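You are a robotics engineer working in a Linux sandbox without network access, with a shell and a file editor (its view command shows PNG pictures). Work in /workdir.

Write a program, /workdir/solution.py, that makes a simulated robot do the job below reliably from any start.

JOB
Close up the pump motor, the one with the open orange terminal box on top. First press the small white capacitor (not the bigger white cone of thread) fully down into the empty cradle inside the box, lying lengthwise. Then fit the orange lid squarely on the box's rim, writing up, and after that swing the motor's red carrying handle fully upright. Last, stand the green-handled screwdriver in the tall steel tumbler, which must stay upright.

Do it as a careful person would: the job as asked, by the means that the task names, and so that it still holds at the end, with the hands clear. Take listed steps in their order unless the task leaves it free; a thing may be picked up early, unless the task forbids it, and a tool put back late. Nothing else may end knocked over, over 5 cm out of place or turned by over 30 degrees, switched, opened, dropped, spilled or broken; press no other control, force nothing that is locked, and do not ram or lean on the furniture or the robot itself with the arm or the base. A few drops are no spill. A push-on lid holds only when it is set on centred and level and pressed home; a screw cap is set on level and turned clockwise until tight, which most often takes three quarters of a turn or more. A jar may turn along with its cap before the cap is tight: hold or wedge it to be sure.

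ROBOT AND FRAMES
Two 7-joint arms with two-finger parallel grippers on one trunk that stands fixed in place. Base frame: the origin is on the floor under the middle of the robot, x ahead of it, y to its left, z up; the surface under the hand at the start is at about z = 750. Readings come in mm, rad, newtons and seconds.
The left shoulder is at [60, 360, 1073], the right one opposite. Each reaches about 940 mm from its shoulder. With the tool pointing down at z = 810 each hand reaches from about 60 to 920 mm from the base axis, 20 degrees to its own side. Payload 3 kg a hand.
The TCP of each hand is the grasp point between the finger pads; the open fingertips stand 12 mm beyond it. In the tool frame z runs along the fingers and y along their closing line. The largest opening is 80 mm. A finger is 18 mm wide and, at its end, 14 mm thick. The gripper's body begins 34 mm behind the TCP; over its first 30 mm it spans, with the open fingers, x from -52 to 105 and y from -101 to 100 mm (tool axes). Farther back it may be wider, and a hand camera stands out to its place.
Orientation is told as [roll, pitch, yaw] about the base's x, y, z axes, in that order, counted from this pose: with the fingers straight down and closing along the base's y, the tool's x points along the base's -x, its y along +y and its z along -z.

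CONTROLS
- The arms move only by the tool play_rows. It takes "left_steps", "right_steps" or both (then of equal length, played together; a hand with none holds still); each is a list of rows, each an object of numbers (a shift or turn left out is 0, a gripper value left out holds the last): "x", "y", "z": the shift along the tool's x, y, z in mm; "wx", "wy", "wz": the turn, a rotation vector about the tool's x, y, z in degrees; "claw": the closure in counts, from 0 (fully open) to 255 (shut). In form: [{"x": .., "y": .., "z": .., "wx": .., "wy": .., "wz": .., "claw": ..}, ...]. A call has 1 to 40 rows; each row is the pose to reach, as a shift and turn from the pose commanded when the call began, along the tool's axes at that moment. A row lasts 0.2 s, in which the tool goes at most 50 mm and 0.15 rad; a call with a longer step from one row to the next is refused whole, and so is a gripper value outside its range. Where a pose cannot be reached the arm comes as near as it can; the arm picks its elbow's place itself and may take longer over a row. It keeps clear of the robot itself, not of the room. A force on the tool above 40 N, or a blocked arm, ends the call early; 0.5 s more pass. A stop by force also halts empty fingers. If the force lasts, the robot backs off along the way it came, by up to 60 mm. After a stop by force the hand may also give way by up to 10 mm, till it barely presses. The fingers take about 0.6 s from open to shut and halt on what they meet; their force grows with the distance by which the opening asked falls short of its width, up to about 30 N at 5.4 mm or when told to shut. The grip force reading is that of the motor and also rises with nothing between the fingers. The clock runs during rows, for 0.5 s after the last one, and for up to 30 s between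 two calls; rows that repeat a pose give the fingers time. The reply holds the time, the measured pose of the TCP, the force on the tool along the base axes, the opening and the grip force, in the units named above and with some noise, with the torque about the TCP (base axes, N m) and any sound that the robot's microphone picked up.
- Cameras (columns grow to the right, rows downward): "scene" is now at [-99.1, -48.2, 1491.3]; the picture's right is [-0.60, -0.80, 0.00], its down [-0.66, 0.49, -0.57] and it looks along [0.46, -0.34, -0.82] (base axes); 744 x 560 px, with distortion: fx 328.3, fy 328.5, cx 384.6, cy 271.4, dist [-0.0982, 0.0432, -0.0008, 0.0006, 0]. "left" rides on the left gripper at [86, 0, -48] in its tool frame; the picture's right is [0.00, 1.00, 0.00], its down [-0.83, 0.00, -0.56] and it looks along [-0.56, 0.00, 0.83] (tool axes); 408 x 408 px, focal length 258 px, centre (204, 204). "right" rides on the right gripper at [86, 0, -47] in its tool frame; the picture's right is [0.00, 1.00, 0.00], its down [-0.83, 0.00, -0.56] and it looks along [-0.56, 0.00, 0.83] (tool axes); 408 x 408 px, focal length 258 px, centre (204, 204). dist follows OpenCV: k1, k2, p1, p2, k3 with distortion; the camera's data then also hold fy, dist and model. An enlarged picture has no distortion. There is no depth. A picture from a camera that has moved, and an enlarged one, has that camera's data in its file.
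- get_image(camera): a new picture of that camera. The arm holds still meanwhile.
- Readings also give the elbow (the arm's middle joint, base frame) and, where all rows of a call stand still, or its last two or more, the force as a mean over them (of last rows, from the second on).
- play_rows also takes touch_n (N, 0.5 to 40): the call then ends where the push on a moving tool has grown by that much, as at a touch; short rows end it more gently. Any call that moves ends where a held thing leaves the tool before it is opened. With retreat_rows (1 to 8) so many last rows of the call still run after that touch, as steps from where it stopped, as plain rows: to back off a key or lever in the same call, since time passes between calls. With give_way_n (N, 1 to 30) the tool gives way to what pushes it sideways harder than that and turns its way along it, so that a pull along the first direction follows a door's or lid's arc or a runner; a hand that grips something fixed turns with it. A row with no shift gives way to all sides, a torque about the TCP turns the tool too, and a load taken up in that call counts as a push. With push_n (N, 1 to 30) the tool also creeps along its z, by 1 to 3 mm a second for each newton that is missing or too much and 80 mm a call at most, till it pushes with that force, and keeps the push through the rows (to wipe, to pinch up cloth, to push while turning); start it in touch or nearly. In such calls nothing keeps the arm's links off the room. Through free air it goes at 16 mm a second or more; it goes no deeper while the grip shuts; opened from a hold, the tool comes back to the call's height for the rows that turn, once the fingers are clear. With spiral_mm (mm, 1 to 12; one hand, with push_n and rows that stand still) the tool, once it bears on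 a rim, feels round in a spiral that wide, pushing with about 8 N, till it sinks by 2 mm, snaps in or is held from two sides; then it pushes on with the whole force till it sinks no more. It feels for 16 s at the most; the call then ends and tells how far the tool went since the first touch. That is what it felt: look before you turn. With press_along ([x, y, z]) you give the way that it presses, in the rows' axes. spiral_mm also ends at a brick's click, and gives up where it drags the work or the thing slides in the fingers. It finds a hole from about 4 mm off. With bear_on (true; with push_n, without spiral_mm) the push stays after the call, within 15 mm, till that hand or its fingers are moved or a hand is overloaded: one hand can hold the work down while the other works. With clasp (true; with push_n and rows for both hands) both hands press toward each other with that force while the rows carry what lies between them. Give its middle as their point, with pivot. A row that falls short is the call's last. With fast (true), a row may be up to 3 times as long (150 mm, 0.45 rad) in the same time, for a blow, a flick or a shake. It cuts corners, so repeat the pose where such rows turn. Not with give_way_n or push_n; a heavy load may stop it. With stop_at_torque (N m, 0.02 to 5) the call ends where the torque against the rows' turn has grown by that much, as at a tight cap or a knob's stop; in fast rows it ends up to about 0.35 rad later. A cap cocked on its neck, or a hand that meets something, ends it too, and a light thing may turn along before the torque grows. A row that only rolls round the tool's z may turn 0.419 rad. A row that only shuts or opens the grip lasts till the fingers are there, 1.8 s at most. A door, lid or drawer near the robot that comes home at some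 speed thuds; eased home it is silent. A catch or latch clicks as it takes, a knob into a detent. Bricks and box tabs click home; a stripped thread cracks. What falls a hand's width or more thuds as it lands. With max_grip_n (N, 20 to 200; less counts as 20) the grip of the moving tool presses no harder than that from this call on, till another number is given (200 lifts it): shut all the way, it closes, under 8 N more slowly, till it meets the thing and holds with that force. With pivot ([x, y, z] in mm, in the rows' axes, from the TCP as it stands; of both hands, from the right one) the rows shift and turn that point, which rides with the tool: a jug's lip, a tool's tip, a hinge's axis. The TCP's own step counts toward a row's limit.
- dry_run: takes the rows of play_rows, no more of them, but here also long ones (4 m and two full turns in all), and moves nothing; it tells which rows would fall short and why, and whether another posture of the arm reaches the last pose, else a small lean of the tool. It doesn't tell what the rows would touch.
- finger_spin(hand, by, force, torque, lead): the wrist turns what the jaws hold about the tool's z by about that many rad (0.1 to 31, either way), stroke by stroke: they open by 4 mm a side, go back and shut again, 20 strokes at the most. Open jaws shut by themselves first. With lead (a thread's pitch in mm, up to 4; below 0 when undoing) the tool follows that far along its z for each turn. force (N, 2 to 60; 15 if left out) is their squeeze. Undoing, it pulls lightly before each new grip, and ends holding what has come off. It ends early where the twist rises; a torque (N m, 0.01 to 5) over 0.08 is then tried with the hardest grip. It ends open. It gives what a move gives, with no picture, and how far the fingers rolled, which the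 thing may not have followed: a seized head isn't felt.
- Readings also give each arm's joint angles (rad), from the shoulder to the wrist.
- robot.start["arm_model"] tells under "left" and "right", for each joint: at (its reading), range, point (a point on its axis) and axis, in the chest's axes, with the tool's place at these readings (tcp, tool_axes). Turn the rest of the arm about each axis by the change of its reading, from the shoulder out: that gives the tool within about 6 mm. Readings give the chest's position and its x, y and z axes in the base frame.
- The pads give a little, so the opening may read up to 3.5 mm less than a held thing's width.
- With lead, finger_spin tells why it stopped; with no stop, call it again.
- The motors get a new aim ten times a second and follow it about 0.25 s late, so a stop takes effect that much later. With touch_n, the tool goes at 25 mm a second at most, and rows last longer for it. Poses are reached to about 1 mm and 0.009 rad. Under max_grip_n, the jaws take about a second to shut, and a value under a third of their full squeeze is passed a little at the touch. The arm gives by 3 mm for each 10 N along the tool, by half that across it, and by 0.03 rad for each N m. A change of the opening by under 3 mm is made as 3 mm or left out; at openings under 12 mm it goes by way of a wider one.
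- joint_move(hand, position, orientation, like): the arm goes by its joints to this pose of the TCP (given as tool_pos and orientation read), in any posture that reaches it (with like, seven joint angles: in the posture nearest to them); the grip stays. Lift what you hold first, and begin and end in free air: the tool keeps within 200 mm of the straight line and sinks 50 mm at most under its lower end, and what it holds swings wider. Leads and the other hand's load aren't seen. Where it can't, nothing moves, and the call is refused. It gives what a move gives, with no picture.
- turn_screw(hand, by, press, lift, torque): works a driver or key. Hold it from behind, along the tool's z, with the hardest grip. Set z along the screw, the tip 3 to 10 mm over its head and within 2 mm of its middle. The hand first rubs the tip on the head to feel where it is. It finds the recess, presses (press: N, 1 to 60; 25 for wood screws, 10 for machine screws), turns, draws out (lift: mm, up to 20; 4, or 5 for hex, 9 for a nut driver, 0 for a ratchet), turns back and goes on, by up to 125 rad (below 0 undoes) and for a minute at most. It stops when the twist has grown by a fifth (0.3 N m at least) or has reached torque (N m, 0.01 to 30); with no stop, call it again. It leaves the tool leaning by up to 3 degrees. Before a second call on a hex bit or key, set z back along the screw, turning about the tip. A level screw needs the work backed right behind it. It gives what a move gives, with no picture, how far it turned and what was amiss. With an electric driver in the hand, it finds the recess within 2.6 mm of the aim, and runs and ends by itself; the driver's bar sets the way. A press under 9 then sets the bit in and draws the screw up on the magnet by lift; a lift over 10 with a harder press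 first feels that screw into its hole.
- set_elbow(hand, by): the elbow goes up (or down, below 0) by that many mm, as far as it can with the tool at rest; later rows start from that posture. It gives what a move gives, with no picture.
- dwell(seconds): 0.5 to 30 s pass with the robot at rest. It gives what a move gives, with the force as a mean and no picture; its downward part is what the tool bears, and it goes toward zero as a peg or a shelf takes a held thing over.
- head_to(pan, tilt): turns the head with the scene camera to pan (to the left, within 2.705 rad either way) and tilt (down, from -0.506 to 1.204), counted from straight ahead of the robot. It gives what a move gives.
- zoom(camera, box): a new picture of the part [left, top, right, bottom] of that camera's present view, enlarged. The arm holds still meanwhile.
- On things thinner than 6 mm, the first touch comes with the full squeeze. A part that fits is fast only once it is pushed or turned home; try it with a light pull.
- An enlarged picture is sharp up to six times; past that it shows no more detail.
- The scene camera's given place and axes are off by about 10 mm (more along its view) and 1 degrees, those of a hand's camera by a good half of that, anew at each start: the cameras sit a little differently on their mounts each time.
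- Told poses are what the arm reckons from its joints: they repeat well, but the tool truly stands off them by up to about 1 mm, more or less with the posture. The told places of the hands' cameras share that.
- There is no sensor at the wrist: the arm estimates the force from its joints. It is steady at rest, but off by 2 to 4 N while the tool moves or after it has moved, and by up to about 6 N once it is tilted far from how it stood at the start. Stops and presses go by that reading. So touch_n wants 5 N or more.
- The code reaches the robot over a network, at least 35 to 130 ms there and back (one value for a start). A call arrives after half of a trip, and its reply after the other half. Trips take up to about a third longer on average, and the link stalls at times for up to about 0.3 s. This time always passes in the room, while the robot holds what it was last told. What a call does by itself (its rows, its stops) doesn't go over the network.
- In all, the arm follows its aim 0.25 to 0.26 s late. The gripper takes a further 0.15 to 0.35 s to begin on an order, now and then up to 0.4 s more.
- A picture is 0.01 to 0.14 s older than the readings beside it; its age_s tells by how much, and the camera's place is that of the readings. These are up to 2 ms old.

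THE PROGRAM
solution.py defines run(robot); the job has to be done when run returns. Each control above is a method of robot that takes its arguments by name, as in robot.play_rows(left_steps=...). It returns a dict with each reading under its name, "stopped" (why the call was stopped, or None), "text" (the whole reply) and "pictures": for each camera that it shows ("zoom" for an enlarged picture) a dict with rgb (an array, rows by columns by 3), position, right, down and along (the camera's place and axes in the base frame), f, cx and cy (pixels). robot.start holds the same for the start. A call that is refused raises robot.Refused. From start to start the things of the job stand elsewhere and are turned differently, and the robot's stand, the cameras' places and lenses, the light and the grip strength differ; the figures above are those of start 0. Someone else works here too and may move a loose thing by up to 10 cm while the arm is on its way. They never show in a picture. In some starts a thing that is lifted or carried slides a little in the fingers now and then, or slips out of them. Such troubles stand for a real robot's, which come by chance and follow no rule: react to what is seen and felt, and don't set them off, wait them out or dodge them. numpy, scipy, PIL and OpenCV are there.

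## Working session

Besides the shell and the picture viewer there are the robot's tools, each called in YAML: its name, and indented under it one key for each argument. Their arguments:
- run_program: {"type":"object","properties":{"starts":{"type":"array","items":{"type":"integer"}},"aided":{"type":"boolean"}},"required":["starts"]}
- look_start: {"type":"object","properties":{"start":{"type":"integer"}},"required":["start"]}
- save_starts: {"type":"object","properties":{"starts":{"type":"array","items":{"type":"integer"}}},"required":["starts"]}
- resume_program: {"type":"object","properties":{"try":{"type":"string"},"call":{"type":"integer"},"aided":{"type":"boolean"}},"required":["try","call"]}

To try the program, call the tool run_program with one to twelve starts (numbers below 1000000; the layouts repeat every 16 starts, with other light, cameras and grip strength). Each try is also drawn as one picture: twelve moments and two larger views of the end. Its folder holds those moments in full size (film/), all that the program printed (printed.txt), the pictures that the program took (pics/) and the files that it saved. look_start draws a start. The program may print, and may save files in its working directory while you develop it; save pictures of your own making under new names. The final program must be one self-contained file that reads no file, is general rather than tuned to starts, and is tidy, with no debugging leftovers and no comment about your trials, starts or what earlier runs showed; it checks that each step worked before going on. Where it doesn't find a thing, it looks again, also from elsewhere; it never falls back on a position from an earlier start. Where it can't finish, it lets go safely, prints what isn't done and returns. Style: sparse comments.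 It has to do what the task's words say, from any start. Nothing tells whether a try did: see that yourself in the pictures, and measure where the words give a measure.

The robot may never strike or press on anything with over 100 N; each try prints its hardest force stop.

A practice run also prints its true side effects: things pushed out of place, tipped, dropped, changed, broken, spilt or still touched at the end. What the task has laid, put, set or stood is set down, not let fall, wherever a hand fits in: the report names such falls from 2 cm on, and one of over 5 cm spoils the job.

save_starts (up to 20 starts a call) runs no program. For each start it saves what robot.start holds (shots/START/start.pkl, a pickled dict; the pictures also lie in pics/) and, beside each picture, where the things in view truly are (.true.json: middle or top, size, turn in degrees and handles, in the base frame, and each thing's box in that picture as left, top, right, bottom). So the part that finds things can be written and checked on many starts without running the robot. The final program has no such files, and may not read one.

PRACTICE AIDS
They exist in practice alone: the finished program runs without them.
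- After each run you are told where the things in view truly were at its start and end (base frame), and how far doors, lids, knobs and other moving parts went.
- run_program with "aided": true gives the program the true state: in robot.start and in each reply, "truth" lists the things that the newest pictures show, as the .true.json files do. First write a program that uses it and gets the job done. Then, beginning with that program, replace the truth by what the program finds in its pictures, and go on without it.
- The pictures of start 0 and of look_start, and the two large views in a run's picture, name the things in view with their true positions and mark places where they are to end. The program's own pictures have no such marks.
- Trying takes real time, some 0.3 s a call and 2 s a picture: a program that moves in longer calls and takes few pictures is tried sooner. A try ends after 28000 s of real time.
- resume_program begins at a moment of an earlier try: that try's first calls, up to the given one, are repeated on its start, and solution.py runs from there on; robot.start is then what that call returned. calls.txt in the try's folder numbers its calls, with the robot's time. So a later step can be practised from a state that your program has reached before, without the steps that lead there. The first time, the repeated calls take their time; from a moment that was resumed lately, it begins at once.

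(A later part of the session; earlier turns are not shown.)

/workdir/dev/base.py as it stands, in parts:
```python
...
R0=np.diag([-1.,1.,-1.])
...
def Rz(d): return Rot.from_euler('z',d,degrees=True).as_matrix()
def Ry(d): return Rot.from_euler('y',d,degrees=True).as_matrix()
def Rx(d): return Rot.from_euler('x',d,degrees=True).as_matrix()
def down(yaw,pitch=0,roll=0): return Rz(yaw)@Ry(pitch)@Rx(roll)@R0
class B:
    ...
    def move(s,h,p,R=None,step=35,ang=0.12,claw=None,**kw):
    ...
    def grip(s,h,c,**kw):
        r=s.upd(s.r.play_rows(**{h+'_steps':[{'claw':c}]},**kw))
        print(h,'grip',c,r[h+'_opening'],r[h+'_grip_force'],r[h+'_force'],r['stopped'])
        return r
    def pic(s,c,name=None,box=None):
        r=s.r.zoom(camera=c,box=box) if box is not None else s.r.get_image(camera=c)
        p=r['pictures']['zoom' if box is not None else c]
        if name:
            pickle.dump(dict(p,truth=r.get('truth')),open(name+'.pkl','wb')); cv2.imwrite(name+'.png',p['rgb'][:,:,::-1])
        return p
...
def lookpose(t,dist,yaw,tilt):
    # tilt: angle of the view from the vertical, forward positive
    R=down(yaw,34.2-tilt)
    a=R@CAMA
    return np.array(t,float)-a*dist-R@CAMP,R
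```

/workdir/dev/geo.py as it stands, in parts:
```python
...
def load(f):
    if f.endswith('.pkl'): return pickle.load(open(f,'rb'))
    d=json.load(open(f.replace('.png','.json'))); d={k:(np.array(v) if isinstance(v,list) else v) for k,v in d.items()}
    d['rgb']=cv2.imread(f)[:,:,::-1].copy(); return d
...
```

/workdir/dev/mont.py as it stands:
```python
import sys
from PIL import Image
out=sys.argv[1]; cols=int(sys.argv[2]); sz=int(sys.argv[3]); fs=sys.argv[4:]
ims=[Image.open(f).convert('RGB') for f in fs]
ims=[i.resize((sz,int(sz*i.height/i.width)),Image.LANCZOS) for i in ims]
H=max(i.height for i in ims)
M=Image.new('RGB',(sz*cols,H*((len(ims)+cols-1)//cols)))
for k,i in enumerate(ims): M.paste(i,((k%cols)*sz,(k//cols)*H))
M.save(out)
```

View /workdir/pics/v.png

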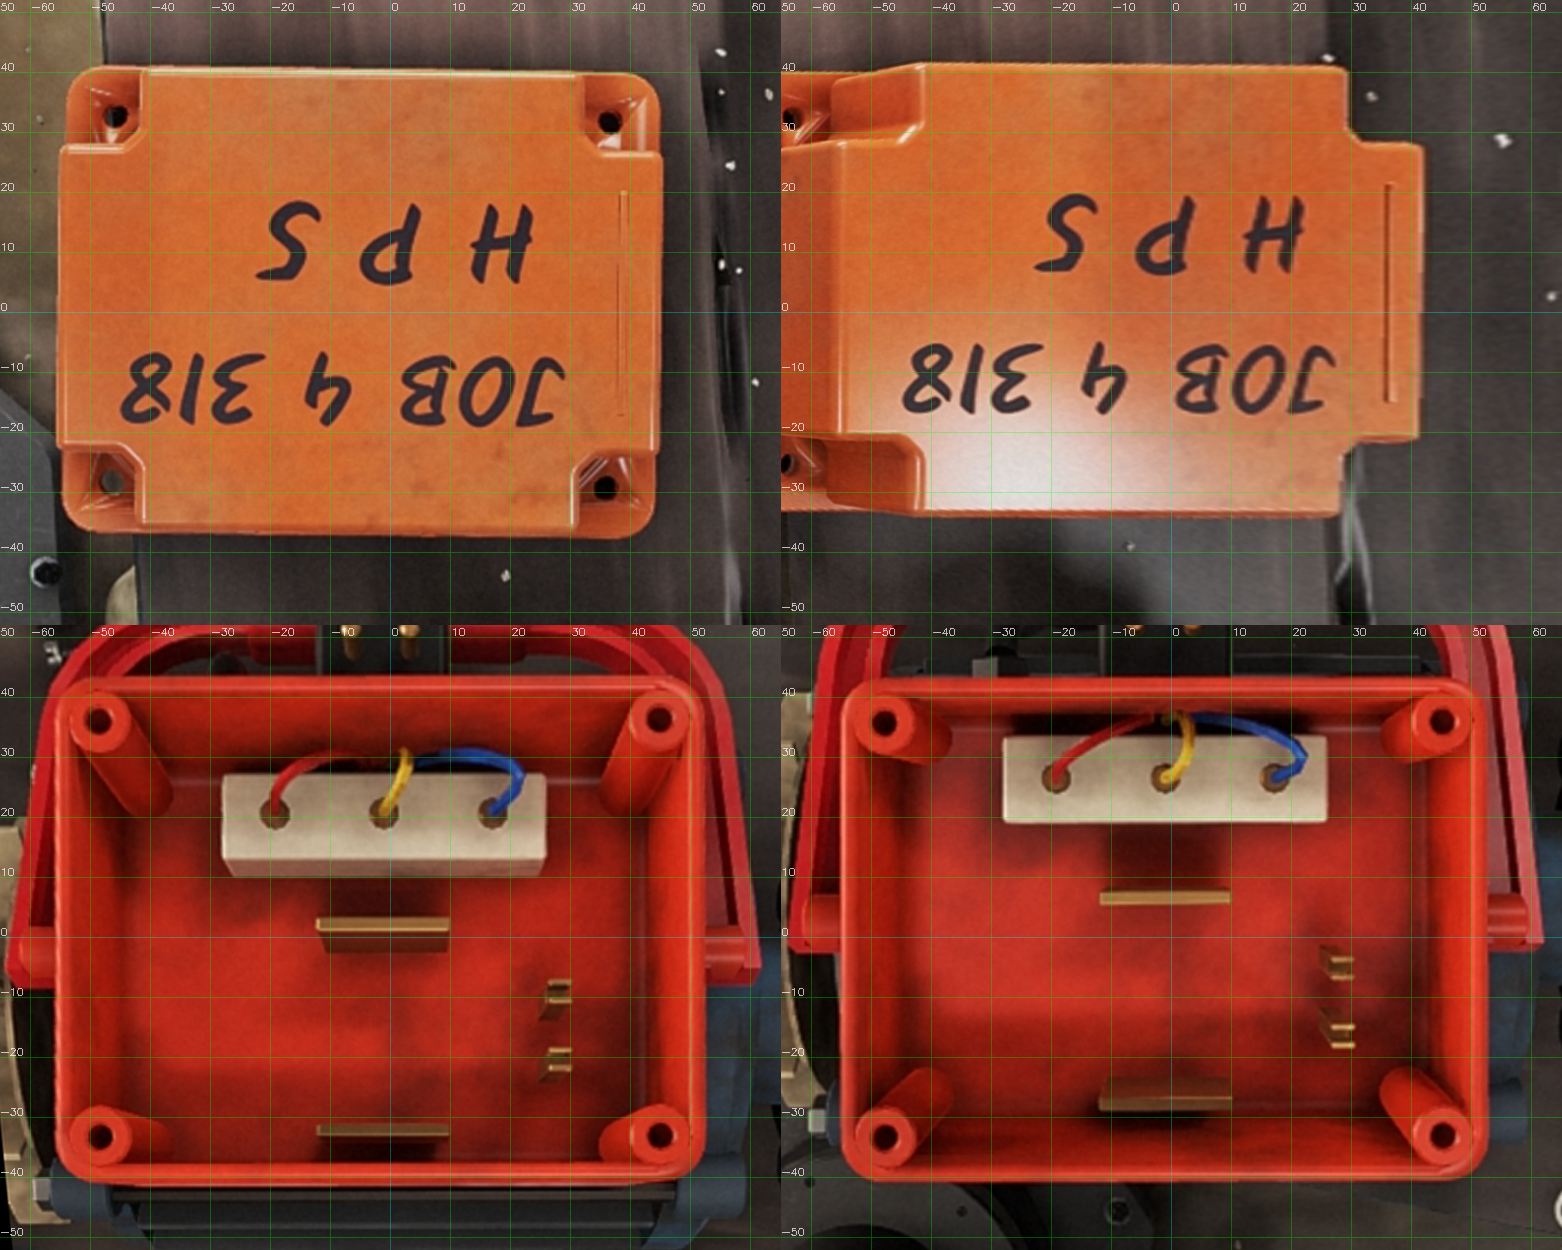

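```bash
cd /workdir && cat > dev/kin.py <<'E'
import numpy as np, math
from scipy.spatial.transform import Rotation as Rot
def skew(a): return np.array([[0,-a[2],a[1]],[a[2],0,-a[0]],[-a[1],a[0],0]])
def rotvec(R):
    v=np.array([R[2,1]-R[1,2],R[0,2]-R[2,0],R[1,0]-R[0,1]])/2
    s=math.sqrt(v@v); c=(R[0,0]+R[1,1]+R[2,2]-1)/2
    if s<1e-6 and c<0: return Rot.from_matrix(R).as_rotvec()
    return v*(math.atan2(s,c)/s) if s>1e-9 else v
class Kin:
    def __init__(s,start,h):
        m=start['arm_model'][h]; c=np.array(start['chest position'])
        s.at=np.array(m['at']); s.lo,s.hi=np.array(m['range']).T
        s.P=np.array(m['point'])+c; s.A=np.array(m['axis']); s.A/=np.linalg.norm(s.A,axis=1)[:,None]
        s.K=[skew(a) for a in s.A]; s.K2=[k@k for k in s.K]
        s.tcp=np.array(m['tcp'])+c; s.R=Rot.from_matrix(np.array(m['tool_axes']).T).as_matrix()
    def fk(s,q):
        R=np.eye(3); t=np.zeros(3); P=np.empty((7,3)); A=np.empty((7,3))
        for i in range(7):
            P[i]=R@s.P[i]+t; A[i]=R@s.A[i]
            d=q[i]-s.at[i]
            R=R@(np.eye(3)+math.sin(d)*s.K[i]+(1-math.cos(d))*s.K2[i]); t=P[i]-R@s.P[i]
        return R@s.tcp+t,R@s.R,P,A
    def ik(s,p,R,q,it=60,margin=0.05,rest=None):
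        q=np.array(q,float); lo=s.lo+margin; hi=s.hi-margin; lo[3]=0.55
        for k in range(it):
            x,Q,P,A=s.fk(q)
            e=np.r_[(p-x)/300,rotvec(R@Q.T)]; n=np.linalg.norm(e)
            if n<1e-3 and (rest is None or k>15): break
            if n>0.4: e*=0.4/n
            J=np.vstack([np.cross(A,x-P).T/300,A.T])
            for _ in range(2):
                Ji=J.T@np.linalg.inv(J@J.T+(2e-4+0.02*min(n,0.4))*np.eye(6))
                d=Ji@e
                if rest is not None and k<=15: d+=(np.eye(7)-Ji@J)@(rest-q)*0.2
                out=(q+d<lo)|(q+d>hi)
                if not out.any(): break
                dd=np.where(out,np.clip(q+d,lo,hi)-q,0); e=e-J@dd; q=q+dd; J[:,out]=0
            q=np.clip(q+d,lo,hi)
        return q,n
E
python3 - <<'E'
import sys,pickle,time; sys.path.insert(0,'dev')
from kin import *
from base import *
st=pickle.load(open('shots/2/start.pkl','rb'))
K={h:Kin(st,h) for h in('left','right')}
print(K['left'].fk([-0.236, 0.065, 0.496, 2.681, -1.911, 0.117, 2.072])[0], '422.4 195.5 857.9')
print(K['right'].fk([0.298, 1.183, 0.178, 0.429, -0.059, 1.801, 0.382])[0], '749.9 -90.8 962.3')
for q4 in (0.2,0.3,0.4,0.467,0.55,0.65):
    P=K['left'].fk([0,0.5,0,q4,0,1,0])[2]; print(q4,np.linalg.norm(P[4]-P[0]))
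# screwdriver grasps: lean (tool z toward tip), tilt about the screwdriver axis
for H in [(750,-187),(800,-137),(850,113),(850,13),(850,-87),(900,-137)]:
  for h in('left','right'):
    out=[]
    for lean in (-45,-30,-15,0,15,30,45,60):
        best=None
        for tilt in range(0,45,3):
            for flip in (90,-90):
                R=Ry(-tilt)@Rx(-lean)@Rz(flip)@R0
                q,n=K[h].ik(np.array([*H,764.]),R,[0.3,1.0,0,0.9,0,1.3,np.radians(flip)*(1 if h=='left' else -1)+0.3])
                if n<2e-3: best=(tilt,flip); break
            if best: break
        out.append(f'{lean}:{best}')
    print(H,h,*out)
E
```

```text
[422.16764592 195.36947856 858.07480448] 422.4 195.5 857.9
[749.86276602 -90.46167354 963.7031724 ] 749.9 -90.8 962.3
0.2 713.0157830384375
0.3 716.8765941770769
0.4 718.9609925360589
0.467 719.3608770159434
0.55 718.7463756631606
0.65 716.3763563252832
(750, -187) left -45:None -30:None -15:None 0:None 15:(30, -90) 30:(21, 90) 45:(18, 90) 60:(21, 90)
(750, -187) right -45:(0, 90) -30:(0, 90) -15:(0, 90) 0:(0, 90) 15:(0, 90) 30:(0, 90) 45:(0, 90) 60:(0, 90)
(800, -137) left -45:None -30:None -15:None 0:None 15:None 30:(36, 90) 45:(39, 90) 60:None
(800, -137) right -45:(0, 90) -30:(0, 90) -15:(0, 90) 0:(0, 90) 15:(0, 90) 30:(6, 90) 45:(18, 90) 60:None
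(850, 113) left -45:None -30:(30, -90) -15:(18, 90) 0:(12, 90) 15:(6, 90) 30:(6, 90) 45:(6, 90) 60:(12, 90)
(850, 113) right -45:None -30:None -15:None 0:None 15:None 30:None 45:None 60:None
(850, 13) left -45:None -30:None -15:(39, -90) 0:(27, 90) 15:(21, 90) 30:(18, 90) 45:(18, 90) 60:(27, 90)
(850, 13) right -45:(24, 90) -30:(21, 90) -15:(24, 90) 0:(33, 90) 15:None 30:None 45:None 60:None
(850, -87) left -45:None -30:None -15:None 0:None 15:None 30:None 45:None 60:None
(850, -87) right -45:(6, 90) -30:(6, 90) -15:(9, 90) 0:(15, 90) 15:(21, 90) 30:(36, 90) 45:None 60:None
(900, -137) left -45:None -30:None -15:None 0:None 15:None 30:None 45:None 60:None
(900, -137) right -45:(33, 90) -30:(24, 90) -15:(24, 90) 0:(27, 90) 15:(36, 90) 30:None 45:None 60:None
```

```bash
cd /workdir && cat dev/base.py > solution.py; cat >> solution.py <<'E'
def run(robot):
    b=B(robot)
    Z=[104,104,304,304]
    def v(h,t,d,yaw,tilt,name,box=Z):
        b.move(h,*lookpose(t,d,yaw,tilt)); b.pic(h,name,box)
    C=np.array([585,-54,766.])
    Z=[154,154,254,254]
    v('left',C,220,-15,5,'cap0',Z)
    v('left',C,220,-15,35,'cap1',Z)
    b.move('left',[500,300,1100],down(0))
    for c in (0,128,200,255):
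        b.grip('left',c); b.pic('left','fing%d'%c)
    b.grip('left',0)
    S=np.array([750,-220,760.])
    Z=[54,54,354,354]
    v('right',S,300,0,10,'sd0',Z)
    v('right',S,250,0,35,'sd1',Z)
    v('right',S,250,60,35,'sd2',Z)
    v('right',C,250,60,50,'cap2',[164,164,244,244])
    H=np.array([480,-168,870.])
    Z=[104,104,304,304]
    v('right',H,260,90,35,'h0',Z)
    v('right',H,260,120,45,'h1',Z)
    b.move('right',[450,-300,1100],down(30))
    b.move('right',[450,-400,1100],down(0))
    b.move('left',[500,0,1100],down(-60))
    v('left',H,260,-79,45,'h2',Z)
    v('left',H,260,-120,35,'h3',Z)
    b.move('left',[500,100,1100],down(-60))
    b.move('left',[500,200,1100],down(0))
    b.pic('scene','s0',[240,140,360,240])
E
```

```text
(no output)
```

run_program:
  starts: [0]

```text
start 0: the program ran to its end; ended at 44 s after 36 calls; force stops 0; side effects: none; picture: runs/004_start0/film.png
truly, at the start (base frame, mm): new capacitor middle [585.0, -54.0, 766.0], turned -105.0 degrees; capacitor cradle top [415.0, -182.0, 869.0], turned -79.0 degrees; terminal box lid middle [385.0, -5.0, 763.0], turned -94.0 degrees; terminal box rim top [429.0, -179.0, 902.0], turned -79.0 degrees; carrying handle middle [486.0, -168.0, 862.0], turned to -110.0 degrees (shut -110.0, open 0.0); green screwdriver middle [750.0, -239.0, 760.0], turned -90.0 degrees; steel tumbler middle [383.0, -504.0, 807.0], turned 90.0 degrees; motor fan middle [416.0, -110.0, 812.0], turned to 0.0 degrees (shut 0.0, open 360.0); thin wire offcut middle [484.0, -470.0, 757.0]; thin wire offcut middle [475.0, -471.0, 755.0]; black motor cable middle [495.0, -144.0, 809.0]; long tie bolt middle [464.0, -468.0, 753.0], turned -126.0 degrees; white thread cone middle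 [578.0, -397.0, 777.0], turned -69.0 degrees; rusty 12 mm nut middle [506.0, -459.0, 753.0], turned -21.0 degrees; thick cotton string middle [399.0, -392.0, 752.0]; lid screw middle [424.0, -362.0, 753.0], turned -68.0 degrees
truly, at the end (base frame, mm): new capacitor middle [585.0, -54.0, 766.0], turned -105.0 degrees; capacitor cradle top [415.0, -182.0, 869.0], turned -79.0 degrees; terminal box lid middle [385.0, -5.0, 763.0], turned -94.0 degrees; terminal box rim top [429.0, -179.0, 902.0], turned -79.0 degrees; carrying handle middle [486.0, -168.0, 862.0], turned to -110.0 degrees (shut -110.0, open 0.0); green screwdriver middle [750.0, -239.0, 760.0], turned -90.0 degrees; steel tumbler middle [383.0, -504.0, 807.0], turned 90.0 degrees; stepped coil former middle [613.0, 249.0, 817.0], turned -90.0 degrees; lid screw middle [424.0, -362.0, 753.0], turned -68.0 degrees; white thread cone middle [578.0, -397.0, 777.0], turned -69.0 degrees; cotton string middle [479.0, 204.0, 752.0]; cotton string middle [464.0, 219.0, 753.0]; thin wire offcut middle [484.0, -470.0, 757.0]; thick cotton string middle [399.0, -392.0, 752.0]; lid screw middle [400.0, -355.0, 753.0], turned 2.0 degrees; thin wire offcut middle [475.0, -471.0, 755.0]
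truly, parts that move: carrying handle turns from -110 (shut) to 0 (open) degrees: -110 at the start, -110 to -110 on the way, -110 at the end; motor fan turns from 0 (shut) to 360 (open) degrees: 0 at the start, 0 to 0 on the way, 0 at the end; cooler motor shaft turns from 0 (shut) to 360 (open) degrees: -0 at the start, -0 to -0 on the way, -0 at the end; pliers handle turns from 0 (shut) to 30 (open) degrees: -0 at the start, -0 to -0 on the way, -0 at the end
9 [0.555, 1.157, 0.113, 0.635, 0.072, 1.833, 0.365]
left move [546.8 -43.8 899.4] -> [546.8 -44.1 899.8] angerr 0.57 None [-1.1, 1.0, -3.6] 79.9 [0.628, 0.454, 0.068, 1.911, -0.042, 0.759, 0.461]
left move [ 500  300 1100] -> [ 499.4  299.2 1102.6] angerr 0.16 None [0.5, -0.1, -2.5] 79.9 [0.353, -0.346, -0.199, 2.349, -0.075, 1.133, 0.195]
left grip 0 79.9 0.0 [-0.1, 0.6, -2.0] None
left grip 128 40.0 0.1 [0.0, 0.6, -1.8] None
left grip 200 16.9 0.0 [0.0, 0.6, -1.9] None
left grip 255 0.0 23.6 [0.1, 0.5, -1.9] None
left grip 0 79.9 0.2 [0.0, 0.5, -1.9] None
right move [ 756.6 -220.   976.4] -> [ 752.6 -222.1  977.8] angerr 0.38 None [-1.4, -1.6, 1.9] 79.9 [0.124, 1.117, 0.161, 0.506, -0.056, 1.93, 0.218]
right move [ 693.2 -220.   918. ] -> [ 691.9 -220.7  918. ] angerr 0.26 None [1.2, 0.4, 2.1] 79.9 [0.082, 0.468, 0.148, 1.838, -0.091, 0.827, 0.274]
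right move [ 721.6 -269.2  918. ] -> [ 722.3 -268.4  917.6] angerr 0.34 None [0.5, 1.5, 0.8] 79.9 [-0.131, 0.552, 0.304, 1.726, -0.192, 0.89, -0.799]
right move [ 537.1 -136.9  903.9] -> [ 537.9 -137.2  904.2] angerr 0.32 None [0.2, -0.4, 1.3] 79.9 [-0.162, 0.176, 0.581, 2.45, 0.195, 0.328, -0.826]
right move [ 480.  -230.5 1036.2] -> [ 479.8 -229.8 1035.4] angerr 0.53 None [-0.2, 2.0, 1.2] 79.9 [-0.216, -0.321, 0.494, 2.475, 0.211, 0.96, -1.435]
right move [ 525.2 -246.3 1022.8] -> [ 525.1 -246.8 1023.4] angerr 0.35 None [-0.5, 0.6, 1.4] 79.9 [-0.182, -0.12, 0.36, 2.318, 0.251, 1.019, -2.063]
right move [ 450 -300 1100] -> [ 449.5 -300.2 1100. ] angerr 0.23 None [-0.9, 0.4, 1.5] 79.9 [-0.429, -0.574, 0.513, 2.485, 0.293, 1.183, -0.621]
right move [ 450 -400 1100] -> [ 450.7 -400.3 1099.5] angerr 0.16 None [0.9, 0.8, 1.4] 79.9 [-0.635, -0.562, 0.471, 2.485, 0.264, 1.182, -0.333]
left move [ 500    0 1100] -> [ 5.0100e+02 -1.0000e-01  1.0998e+03] angerr 0.36 None [2.2, 1.5, -1.1] 79.9 [0.639, 0.047, 0.047, 1.934, -0.003, 1.166, -0.363]
left move [ 462.7  -79.2 1022.8] -> [ 463.   -80.1 1022.7] angerr 0.41 None [0.0, 0.4, -2.3] 79.9 [0.681, 0.12, 0.131, 2.094, 0.119, 0.768, -0.641]
left move [ 511.3 -113.9 1036.2] -> [ 511.9 -112.9 1036.2] angerr 0.21 None [-2.2, 1.1, -1.3] 79.9 [0.648, 0.354, 0.18, 1.688, -0.054, 1.103, -1.258]
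left move [ 500  100 1100] -> [ 498.5   99.8 1099.6] angerr 0.45 None [0.2, -0.2, -2.0] 79.9 [0.499, -0.136, 0.035, 2.152, 0.009, 1.122, -0.511]
left move [ 500  200 1100] -> [ 501.1  200.2 1100.1] angerr 0.33 None [0.7, -1.2, -1.0] 79.9 [0.4, -0.255, -0.051, 2.274, -0.01, 1.127, 0.358]
```

```bash
cd /workdir/runs/004_start0 && cut -c1-150 printed.txt | grep grip; python3 ../../dev/mont.py ../../pics/v.png 4 480 cap0.png cap1.png cap2.png fing200.png sd0.png sd1.png sd2.png s0.png h0.png h1.png h2.png h3.png
```

```text
left grip 0 79.9 0.0 [-0.1, 0.6, -2.0] None
left grip 128 40.0 0.1 [0.0, 0.6, -1.8] None
left grip 200 16.9 0.0 [0.0, 0.6, -1.9] None
left grip 255 0.0 23.6 [0.1, 0.5, -1.9] None
left grip 0 79.9 0.2 [0.0, 0.5, -1.9] None
```

View /workdir/pics/v.png

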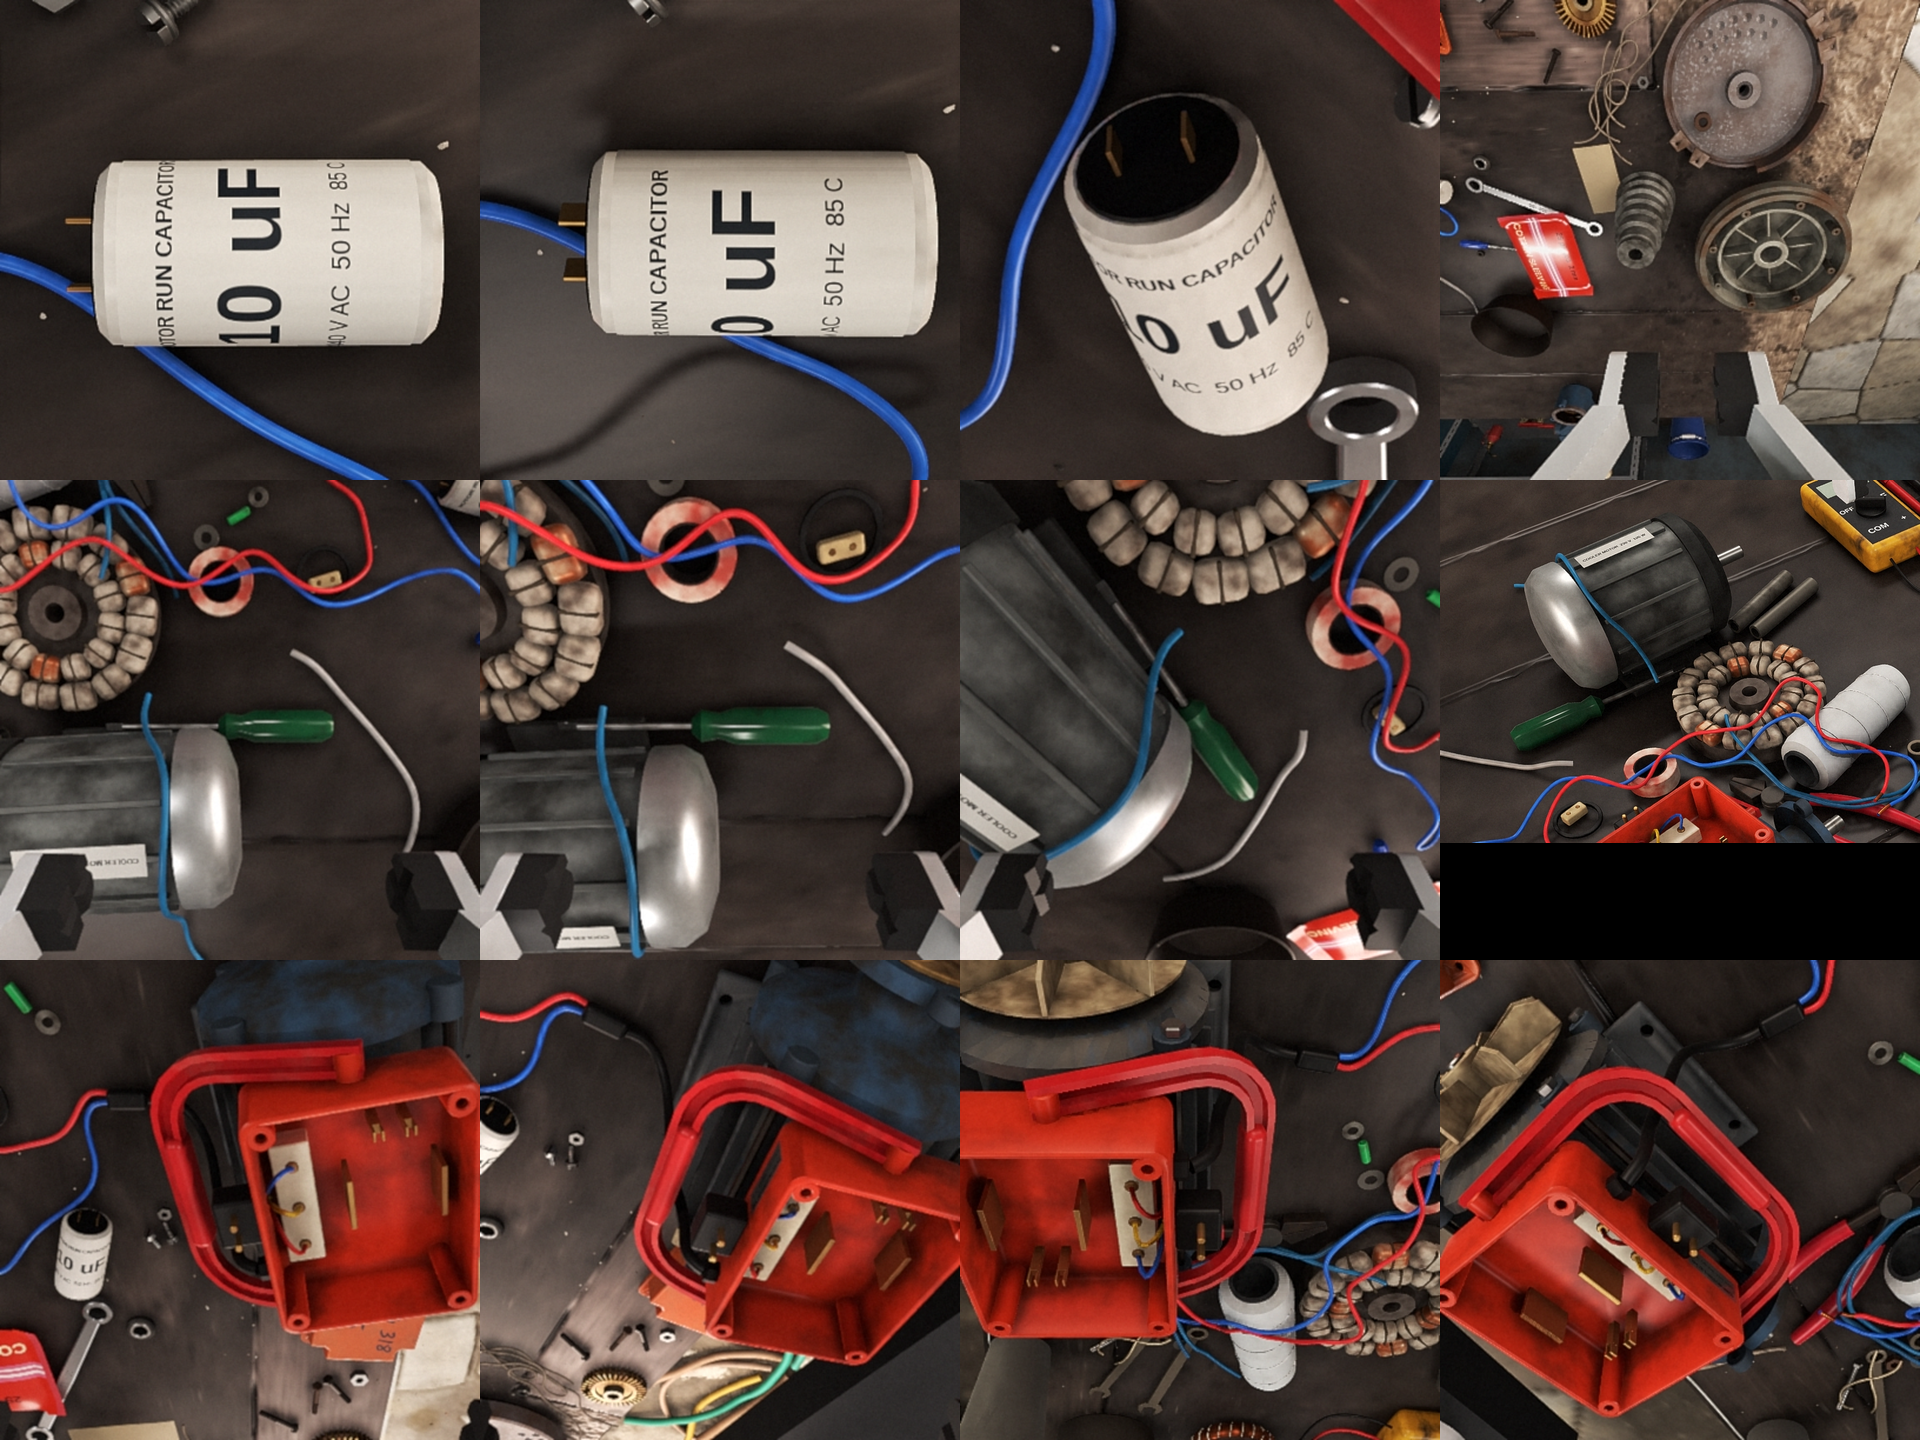

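```bash
cd /workdir && cat >> dev/base.py <<'E'
def T(r,name):
    for t in r.get('truth') or []:
        if t['name']==name: return t
def show(b,name,cam='scene'):
    r=b.r.get_image(camera=cam); t=T(r,name); print('TRUTH',{k:v for k,v in t.items() if k not in('box','size')} if t else None); return t
def cl(w): return int(round(255*(1-w/80)))
E
cat dev/base.py > solution.py; cat >> solution.py <<'E'
def run(robot):
    b=B(robot); h='left'; s=robot.start
    b.move('right',[445,-520,1150],down(0))
    c=T(s,'new capacitor'); C=np.array(c['centre']); y=c['yaw']+90
    cr=np.array(T(s,'capacitor cradle')['top']); rim=np.array(T(s,'terminal box rim')['top'])
    b.move(h,C+[0,0,150],down(y)); b.move(h,C+[0,0,40],down(y)); b.move(h,C+[0,0,5],down(y),step=10); b.pic(h,'c0')
    b.grip(h,255); b.pic(h,'c1'); show(b,'new capacitor',h)
    b.move(h,C+[0,0,200],down(y)); b.move(h,cr+[0,0,100],down(11)); b.pic(h,'c2'); show(b,'new capacitor',h)
    b.move(h,cr+[0,0,35],down(11),step=10); b.pic(h,'c3')
    r=b.move(h,cr+[0,0,5],down(11),step=2,touch_n=8); print(r['text'][:200]); b.pic(h,'c4'); show(b,'new capacitor',h)
    b.grip(h,cl(r['left_opening']+7)); show(b,'new capacitor',h)
    b.move(h,cr+[0,0,80],down(11),step=10); b.pic(h,'c5'); show(b,'new capacitor',h)
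    b.grip(h,255)
    b.move(h,cr+[0,0,50],down(11),step=10)
    for k in range(4):
        r=b.move(h,cr+[0,0,15],down(11),step=2,touch_n=[6,10,20,30][k]); print(r['text'][:200]); show(b,'new capacitor',h)
    b.move(h,cr+[0,0,100],down(11),step=10); b.grip(h,0); b.pic(h,'c6'); show(b,'new capacitor',h)
    c=T(s,'terminal box lid'); C=np.array(c['centre']); y=c['yaw']
    b.move(h,C+[0,0,220],down(y)); b.move(h,C+[0,0,40],down(y)); r=b.move(h,C+[0,0,8],down(y),step=4,touch_n=8); b.pic(h,'l0')
    b.grip(h,255); b.pic(h,'l1'); show(b,'terminal box lid',h)
    b.move(h,C+[0,0,220],down(y)); b.move(h,rim+[0,0,80],down(-79)); b.pic(h,'l2'); show(b,'terminal box lid',h)
    b.pic('scene','l2s',[240,170,360,290])
    b.move(h,rim+[0,0,35],down(-79),step=10)
    for k in range(2):
        r=b.move(h,rim+[0,0,5],down(-79),step=2,touch_n=[6,20][k]); print(r['text'][:200]); show(b,'terminal box lid',h)
    b.pic(h,'l3'); b.grip(h,0); b.move(h,rim+[0,0,120],down(-79),step=10); show(b,'terminal box lid',h); b.pic(h,'l4')
    b.pic('scene','l4s',[260,200,340,280])
E
```

```text
(no output)
```

run_program:
  starts: [0]
  aided: true

```text
start 0: the program ran to its end; ended at 61 s after 59 calls; force stops 0; side effects: none; picture: runs/005_start0/film.png
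truly, at the start (base frame, mm): new capacitor middle [585.0, -54.0, 766.0], turned -105.0 degrees; capacitor cradle top [415.0, -182.0, 869.0], turned -79.0 degrees; terminal box lid middle [385.0, -5.0, 763.0], turned -94.0 degrees; terminal box rim top [429.0, -179.0, 902.0], turned -79.0 degrees; carrying handle middle [486.0, -168.0, 862.0], turned to -110.0 degrees (shut -110.0, open 0.0); green screwdriver middle [750.0, -239.0, 760.0], turned -90.0 degrees; steel tumbler middle [383.0, -504.0, 807.0], turned 90.0 degrees; motor fan middle [416.0, -110.0, 812.0], turned to 0.0 degrees (shut 0.0, open 360.0); thin wire offcut middle [484.0, -470.0, 757.0]; thin wire offcut middle [475.0, -471.0, 755.0]; black motor cable middle [495.0, -144.0, 809.0]; long tie bolt middle [464.0, -468.0, 753.0], turned -126.0 degrees; white thread cone middle [578.0, -397.0, 777.0], turned -69.0 degrees; rusty 12 mm nut middle [506.0, -459.0, 753.0], turned -21.0 degrees; thick cotton string middle [399.0, -392.0, 752.0]; lid screw middle [424.0, -362.0, 753.0], turned -68.0 degrees
truly, at the end (base frame, mm): new capacitor middle [415.0, -184.0, 886.0], turned -78.0 degrees; capacitor cradle top [415.0, -182.0, 869.0], turned -79.0 degrees; terminal box lid middle [382.0, -6.0, 763.0], turned -94.0 degrees; terminal box rim top [429.0, -180.0, 902.0], turned -79.0 degrees; carrying handle middle [486.0, -168.0, 862.0], turned to -110.0 degrees (shut -110.0, open 0.0); green screwdriver middle [750.0, -239.0, 760.0], turned -90.0 degrees; steel tumbler middle [383.0, -504.0, 807.0], turned 90.0 degrees; pump motor middle [433.0, -198.0, 826.0], turned -79.0 degrees; motor fan middle [416.0, -111.0, 812.0], turned to 0.1 degrees (shut 0.0, open 360.0); black motor cable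 middle [495.0, -145.0, 809.0]; taped cable joint middle [546.0, -162.0, 755.0], turned 0.0 degrees; 8 mm steel nut middle [530.0, -76.0, 752.0], turned -44.0 degrees; blue motor lead middle [596.0, -232.0, 769.0]; pliers handle middle [502.0, -321.0, 756.0], turned to -0.0 degrees (shut 0.0, open 30.0); lid screw middle [528.0, -61.0, 753.0], turned 62.0 degrees; 14 mm steel washer middle [585.0, -208.0, 751.0], turned -90.0 degrees
truly, parts that move: carrying handle turns from -110 (shut) to 0 (open) degrees: -110 at the start, -110 to -110 on the way, -110 at the end; motor fan turns from 0 (shut) to 360 (open) degrees: 0 at the start, 0 to 0.1 on the way, 0.1 at the end; pliers handle turns from 0 (shut) to 30 (open) degrees: -0 at the start, -0 to -0 on the way, -0 at the end
.12 None [-1.1, 2.1, -1.5] 79.9 [0.63, 0.365, 0.188, 2.423, -0.19, 0.367, -0.658]
left move [385.  -5. 771.] -> [385.2  -5.2 788.8] angerr 0.02 stopped in row 6 (left hand): the force on the tool changed by as much as was asked; the commanded pose now lies on the row's line, as far along as the tool got [-1.0, 1.1, -0.8] 79.9 [0.637, 0.405, 0.175, 2.41, -0.208, 0.339, -0.648]
left grip 255 0.0 16.2 [-1.1, 0.7, -0.4] None
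TRUTH {'name': 'terminal box lid', 'centre': [382.0, -6.0, 763.0], 'yaw': -94.0, 'tilt': 0, 'foot_top_z': [750.0, 777.0]}
left move [385.  -5. 983.] -> [384.8  -4.9 982.8] angerr 0.15 None [0.6, 1.7, 0.2] 0.0 [0.55, -0.059, 0.291, 2.384, 0.024, 0.815, -0.815]
left move [ 429. -179.  982.] -> [ 429.1 -179.7  982.1] angerr 0.50 None [-1.3, 2.3, -1.8] 0.0 [0.696, 0.424, 0.314, 1.742, -0.159, 1.004, -0.307]
TRUTH {'name': 'terminal box lid', 'centre': [382.0, -6.0, 763.0], 'yaw': -94.0, 'tilt': 0, 'foot_top_z': [750.0, 777.0]}
left move [ 429. -179.  937.] -> [ 429.1 -178.8  936. ] angerr 0.12 None [-0.3, 2.1, -0.8] 0.0 [0.696, 0.48, 0.305, 1.784, -0.175, 0.904, -0.3]
left move [ 429. -179.  907.] -> [ 429.7 -179.5  913.3] angerr 0.32 stopped in row 15 (left hand): the force on the tool changed by as much as was asked; the commanded pose now lies on the row's line, as far along as the tool got [0.7, 1.8, -2.0] 0.0 [0.7, 0.515, 0.298, 1.794, -0.188, 0.859, -0.293]
time: 54.6
left_tool_pos: [429.7, -179.5, 913.3]
left_orientation: [-0.004, -0.004, -1.379]
left_force: [0.7, 1.8, -2.0]
left_ft_torque: [-0.07, -0.05, -0.08]
left_opening: 0.0
left_grip_force: 16.1
l
TRUTH {'name': 'terminal box lid', 'centre': [382.0, -6.0, 763.0], 'yaw': -94.0, 'tilt': 0, 'foot_top_z': [750.0, 777.0]}
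left move [ 429. -179.  907.] -> [ 429.6 -179.6  913.3] angerr 0.33 None [0.0, 3.7, 8.8] 0.0 [0.703, 0.515, 0.297, 1.798, -0.194, 0.853, -0.288]
time: 56.1
left_tool_pos: [429.6, -179.6, 913.3]
left_orientation: [0.003, -0.005, -1.379]
left_force: [0.0, 3.7, 8.8]
left_ft_torque: [0.0, 0.04, -0.02]
left_opening: 0.0
left_grip_force: 15.9
left_j
TRUTH {'name': 'terminal box lid', 'centre': [382.0, -6.0, 763.0], 'yaw': -94.0, 'tilt': 0, 'foot_top_z': [750.0, 777.0]}
left grip 0 79.7 0.0 [-0.6, 1.9, 1.5] None
left move [ 429. -179. 1022.] -> [ 427.8 -178.7 1015.5] angerr 0.15 None [1.1, 1.1, -3.3] 79.7 [0.682, 0.38, 0.33, 1.719, -0.141, 1.063, -0.318]
TRUTH {'name': 'terminal box lid', 'centre': [382.0, -6.0, 763.0], 'yaw': -94.0, 'tilt': 0, 'foot_top_z': [750.0, 777.0]}
```

```bash
cd /workdir/runs/005_start0 && grep -v -E '^(left_|right_|time)' printed.txt | sed 's/\[[-0-9., ]*\]$//' | cut -c1-200; python3 ../../dev/mont.py ../../pics/v.png 4 408 c0.png c1.png c4.png c5.png c6.png l0.png l1.png l2.png l2s.png l3.png l4.png l4s.png
```

```text
right move [ 445 -520 1150] -> [ 445.1 -519.9 1149.6] angerr 0.18 None [0.4, 0.7, 0.6] 79.9 
left move [585. -54. 916.] -> [584.9 -54.1 916.1] angerr 0.16 None [-2.3, -0.4, -2.2] 79.9 
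left move [585. -54. 806.] -> [585.5 -54.1 805.8] angerr 0.15 None [-2.4, 1.8, -1.5] 79.9 
left move [585. -54. 771.] -> [584.9 -53.9 770.8] angerr 0.15 None [0.6, 1.4, 1.5] 79.9 
left grip 255 63.7 30.5 [1.1, 1.5, 0.5] None
TRUTH {'name': 'new capacitor', 'centre': [585.0, -55.0, 766.0], 'yaw': -105.0, 'tilt': 0, 'foot_top_z': [750.0, 782.0]}
left move [585. -54. 966.] -> [584.9 -52.6 966.5] angerr 0.29 None [-0.9, 0.3, -1.9] 63.7 
left move [ 415. -182.  969.] -> [ 415.3 -181.5  968.2] angerr 0.66 None [-0.7, 0.1, -1.3] 63.5 
TRUTH {'name': 'new capacitor', 'centre': [416.0, -183.0, 963.0], 'yaw': -79.0, 'tilt': 1, 'foot_top_z': [946.0, 979.0]}
left move [ 415. -182.  904.] -> [ 414.7 -182.6  903.9] angerr 0.60 None [-1.5, 2.1, -1.0] 63.5 
left move [ 415. -182.  874.] -> [ 415.2 -182.9  892.5] angerr 0.42 stopped in row 9 (left hand): the force on the tool changed by as much as was asked; the commanded pose now lies on the row's line, 
TRUTH {'name': 'new capacitor', 'centre': [416.0, -184.0, 887.0], 'yaw': -78.0, 'tilt': 1, 'foot_top_z': [870.0, 903.0]}
left grip 30 68.8 0.1 [-2.5, 3.6, 3.7] None
TRUTH {'name': 'new capacitor', 'centre': [416.0, -184.0, 886.0], 'yaw': -78.0, 'tilt': 0, 'foot_top_z': [870.0, 902.0]}
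left move [ 415. -182.  949.] -> [ 415.5 -183.   947.7] angerr 0.34 None [-0.1, 1.5, -2.9] 70.4 
TRUTH {'name': 'new capacitor', 'centre': [416.0, -184.0, 886.0], 'yaw': -78.0, 'tilt': 0, 'foot_top_z': [870.0, 902.0]}
left grip 255 0.0 23.3 [0.0, 1.2, -0.9] None
left move [ 415. -182.  919.] -> [ 414.8 -182.1  919.3] angerr 0.26 None [-1.3, -0.8, -0.7] 0.0 
left move [ 415. -182.  884.] -> [ 415.2 -181.7  913.2] angerr 0.26 stopped in row 6 (left hand): the force on the tool changed by as much as was asked; the commanded pose now lies on the row's line, 
TRUTH {'name': 'new capacitor', 'centre': [416.0, -184.0, 886.0], 'yaw': -78.0, 'tilt': 0, 'foot_top_z': [870.0, 902.0]}
left move [ 415. -182.  884.] -> [ 415.4 -182.1  913.2] angerr 0.26 stopped in row 4 (left hand): the force on the tool changed by as much as was asked; the commanded pose now lies on the row's line, 
TRUTH {'name': 'new capacitor', 'centre': [416.0, -184.0, 886.0], 'yaw': -78.0, 'tilt': 0, 'foot_top_z': [870.0, 902.0]}
left move [ 415. -182.  884.] -> [ 415.6 -181.6  913.2] angerr 0.33 stopped in row 7 (left hand): the force on the tool changed by as much as was asked; the commanded pose now lies on the row's line, 
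le
TRUTH {'name': 'new capacitor', 'centre': [416.0, -184.0, 886.0], 'yaw': -79.0, 'tilt': 0, 'foot_top_z': [870.0, 902.0]}
left move [ 415. -182.  884.] -> [ 415.6 -181.6  913.2] angerr 0.16 stopped in row 9 (left hand): the force on the tool changed by as much as was asked; the commanded pose now lies on the row's line, 
lef
TRUTH {'name': 'new capacitor', 'centre': [416.0, -184.0, 886.0], 'yaw': -79.0, 'tilt': 0, 'foot_top_z': [870.0, 902.0]}
left move [ 415. -182.  969.] -> [ 415.2 -182.   968.7] angerr 0.41 None [-0.5, 3.3, -2.7] 0.0 
left grip 0 79.9 0.1 [-0.4, 3.5, -2.7] None
TRUTH {'name': 'new capacitor', 'centre': [416.0, -183.0, 886.0], 'yaw': -79.0, 'tilt': 0, 'foot_top_z': [870.0, 902.0]}
left move [385.  -5. 983.] -> [385.2  -4.4 982.6] angerr 0.25 None [-0.3, 1.0, -1.9] 79.9 
left move [385.  -5. 803.] -> [383.8  -5.2 803.4] angerr 0.12 None [-1.1, 2.1, -1.5] 79.9 
left move [385.  -5. 771.] -> [385.2  -5.2 788.8] angerr 0.02 stopped in row 6 (left hand): the force on the tool changed by as much as was asked; the commanded pose now lies on the row's line, as far
left grip 255 0.0 16.2 [-1.1, 0.7, -0.4] None
TRUTH {'name': 'terminal box lid', 'centre': [382.0, -6.0, 763.0], 'yaw': -94.0, 'tilt': 0, 'foot_top_z': [750.0, 777.0]}
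left move [385.  -5. 983.] -> [384.8  -4.9 982.8] angerr 0.15 None [0.6, 1.7, 0.2] 0.0 
left move [ 429. -179.  982.] -> [ 429.1 -179.7  982.1] angerr 0.50 None [-1.3, 2.3, -1.8] 0.0 
TRUTH {'name': 'terminal box lid', 'centre': [382.0, -6.0, 763.0], 'yaw': -94.0, 'tilt': 0, 'foot_top_z': [750.0, 777.0]}
left move [ 429. -179.  937.] -> [ 429.1 -178.8  936. ] angerr 0.12 None [-0.3, 2.1, -0.8] 0.0 
left move [ 429. -179.  907.] -> [ 429.7 -179.5  913.3] angerr 0.32 stopped in row 15 (left hand): the force on the tool changed by as much as was asked; the commanded pose now lies on the row's line,
l
TRUTH {'name': 'terminal box lid', 'centre': [382.0, -6.0, 763.0], 'yaw': -94.0, 'tilt': 0, 'foot_top_z': [750.0, 777.0]}
left move [ 429. -179.  907.] -> [ 429.6 -179.6  913.3] angerr 0.33 None [0.0, 3.7, 8.8] 0.0 
TRUTH {'name': 'terminal box lid', 'centre': [382.0, -6.0, 763.0], 'yaw': -94.0, 'tilt': 0, 'foot_top_z': [750.0, 777.0]}
left grip 0 79.7 0.0 [-0.6, 1.9, 1.5] None
left move [ 429. -179. 1022.] -> [ 427.8 -178.7 1015.5] angerr 0.15 None [1.1, 1.1, -3.3] 79.7 
TRUTH {'name': 'terminal box lid', 'centre': [382.0, -6.0, 763.0], 'yaw': -94.0, 'tilt': 0, 'foot_top_z': [750.0, 777.0]}
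```

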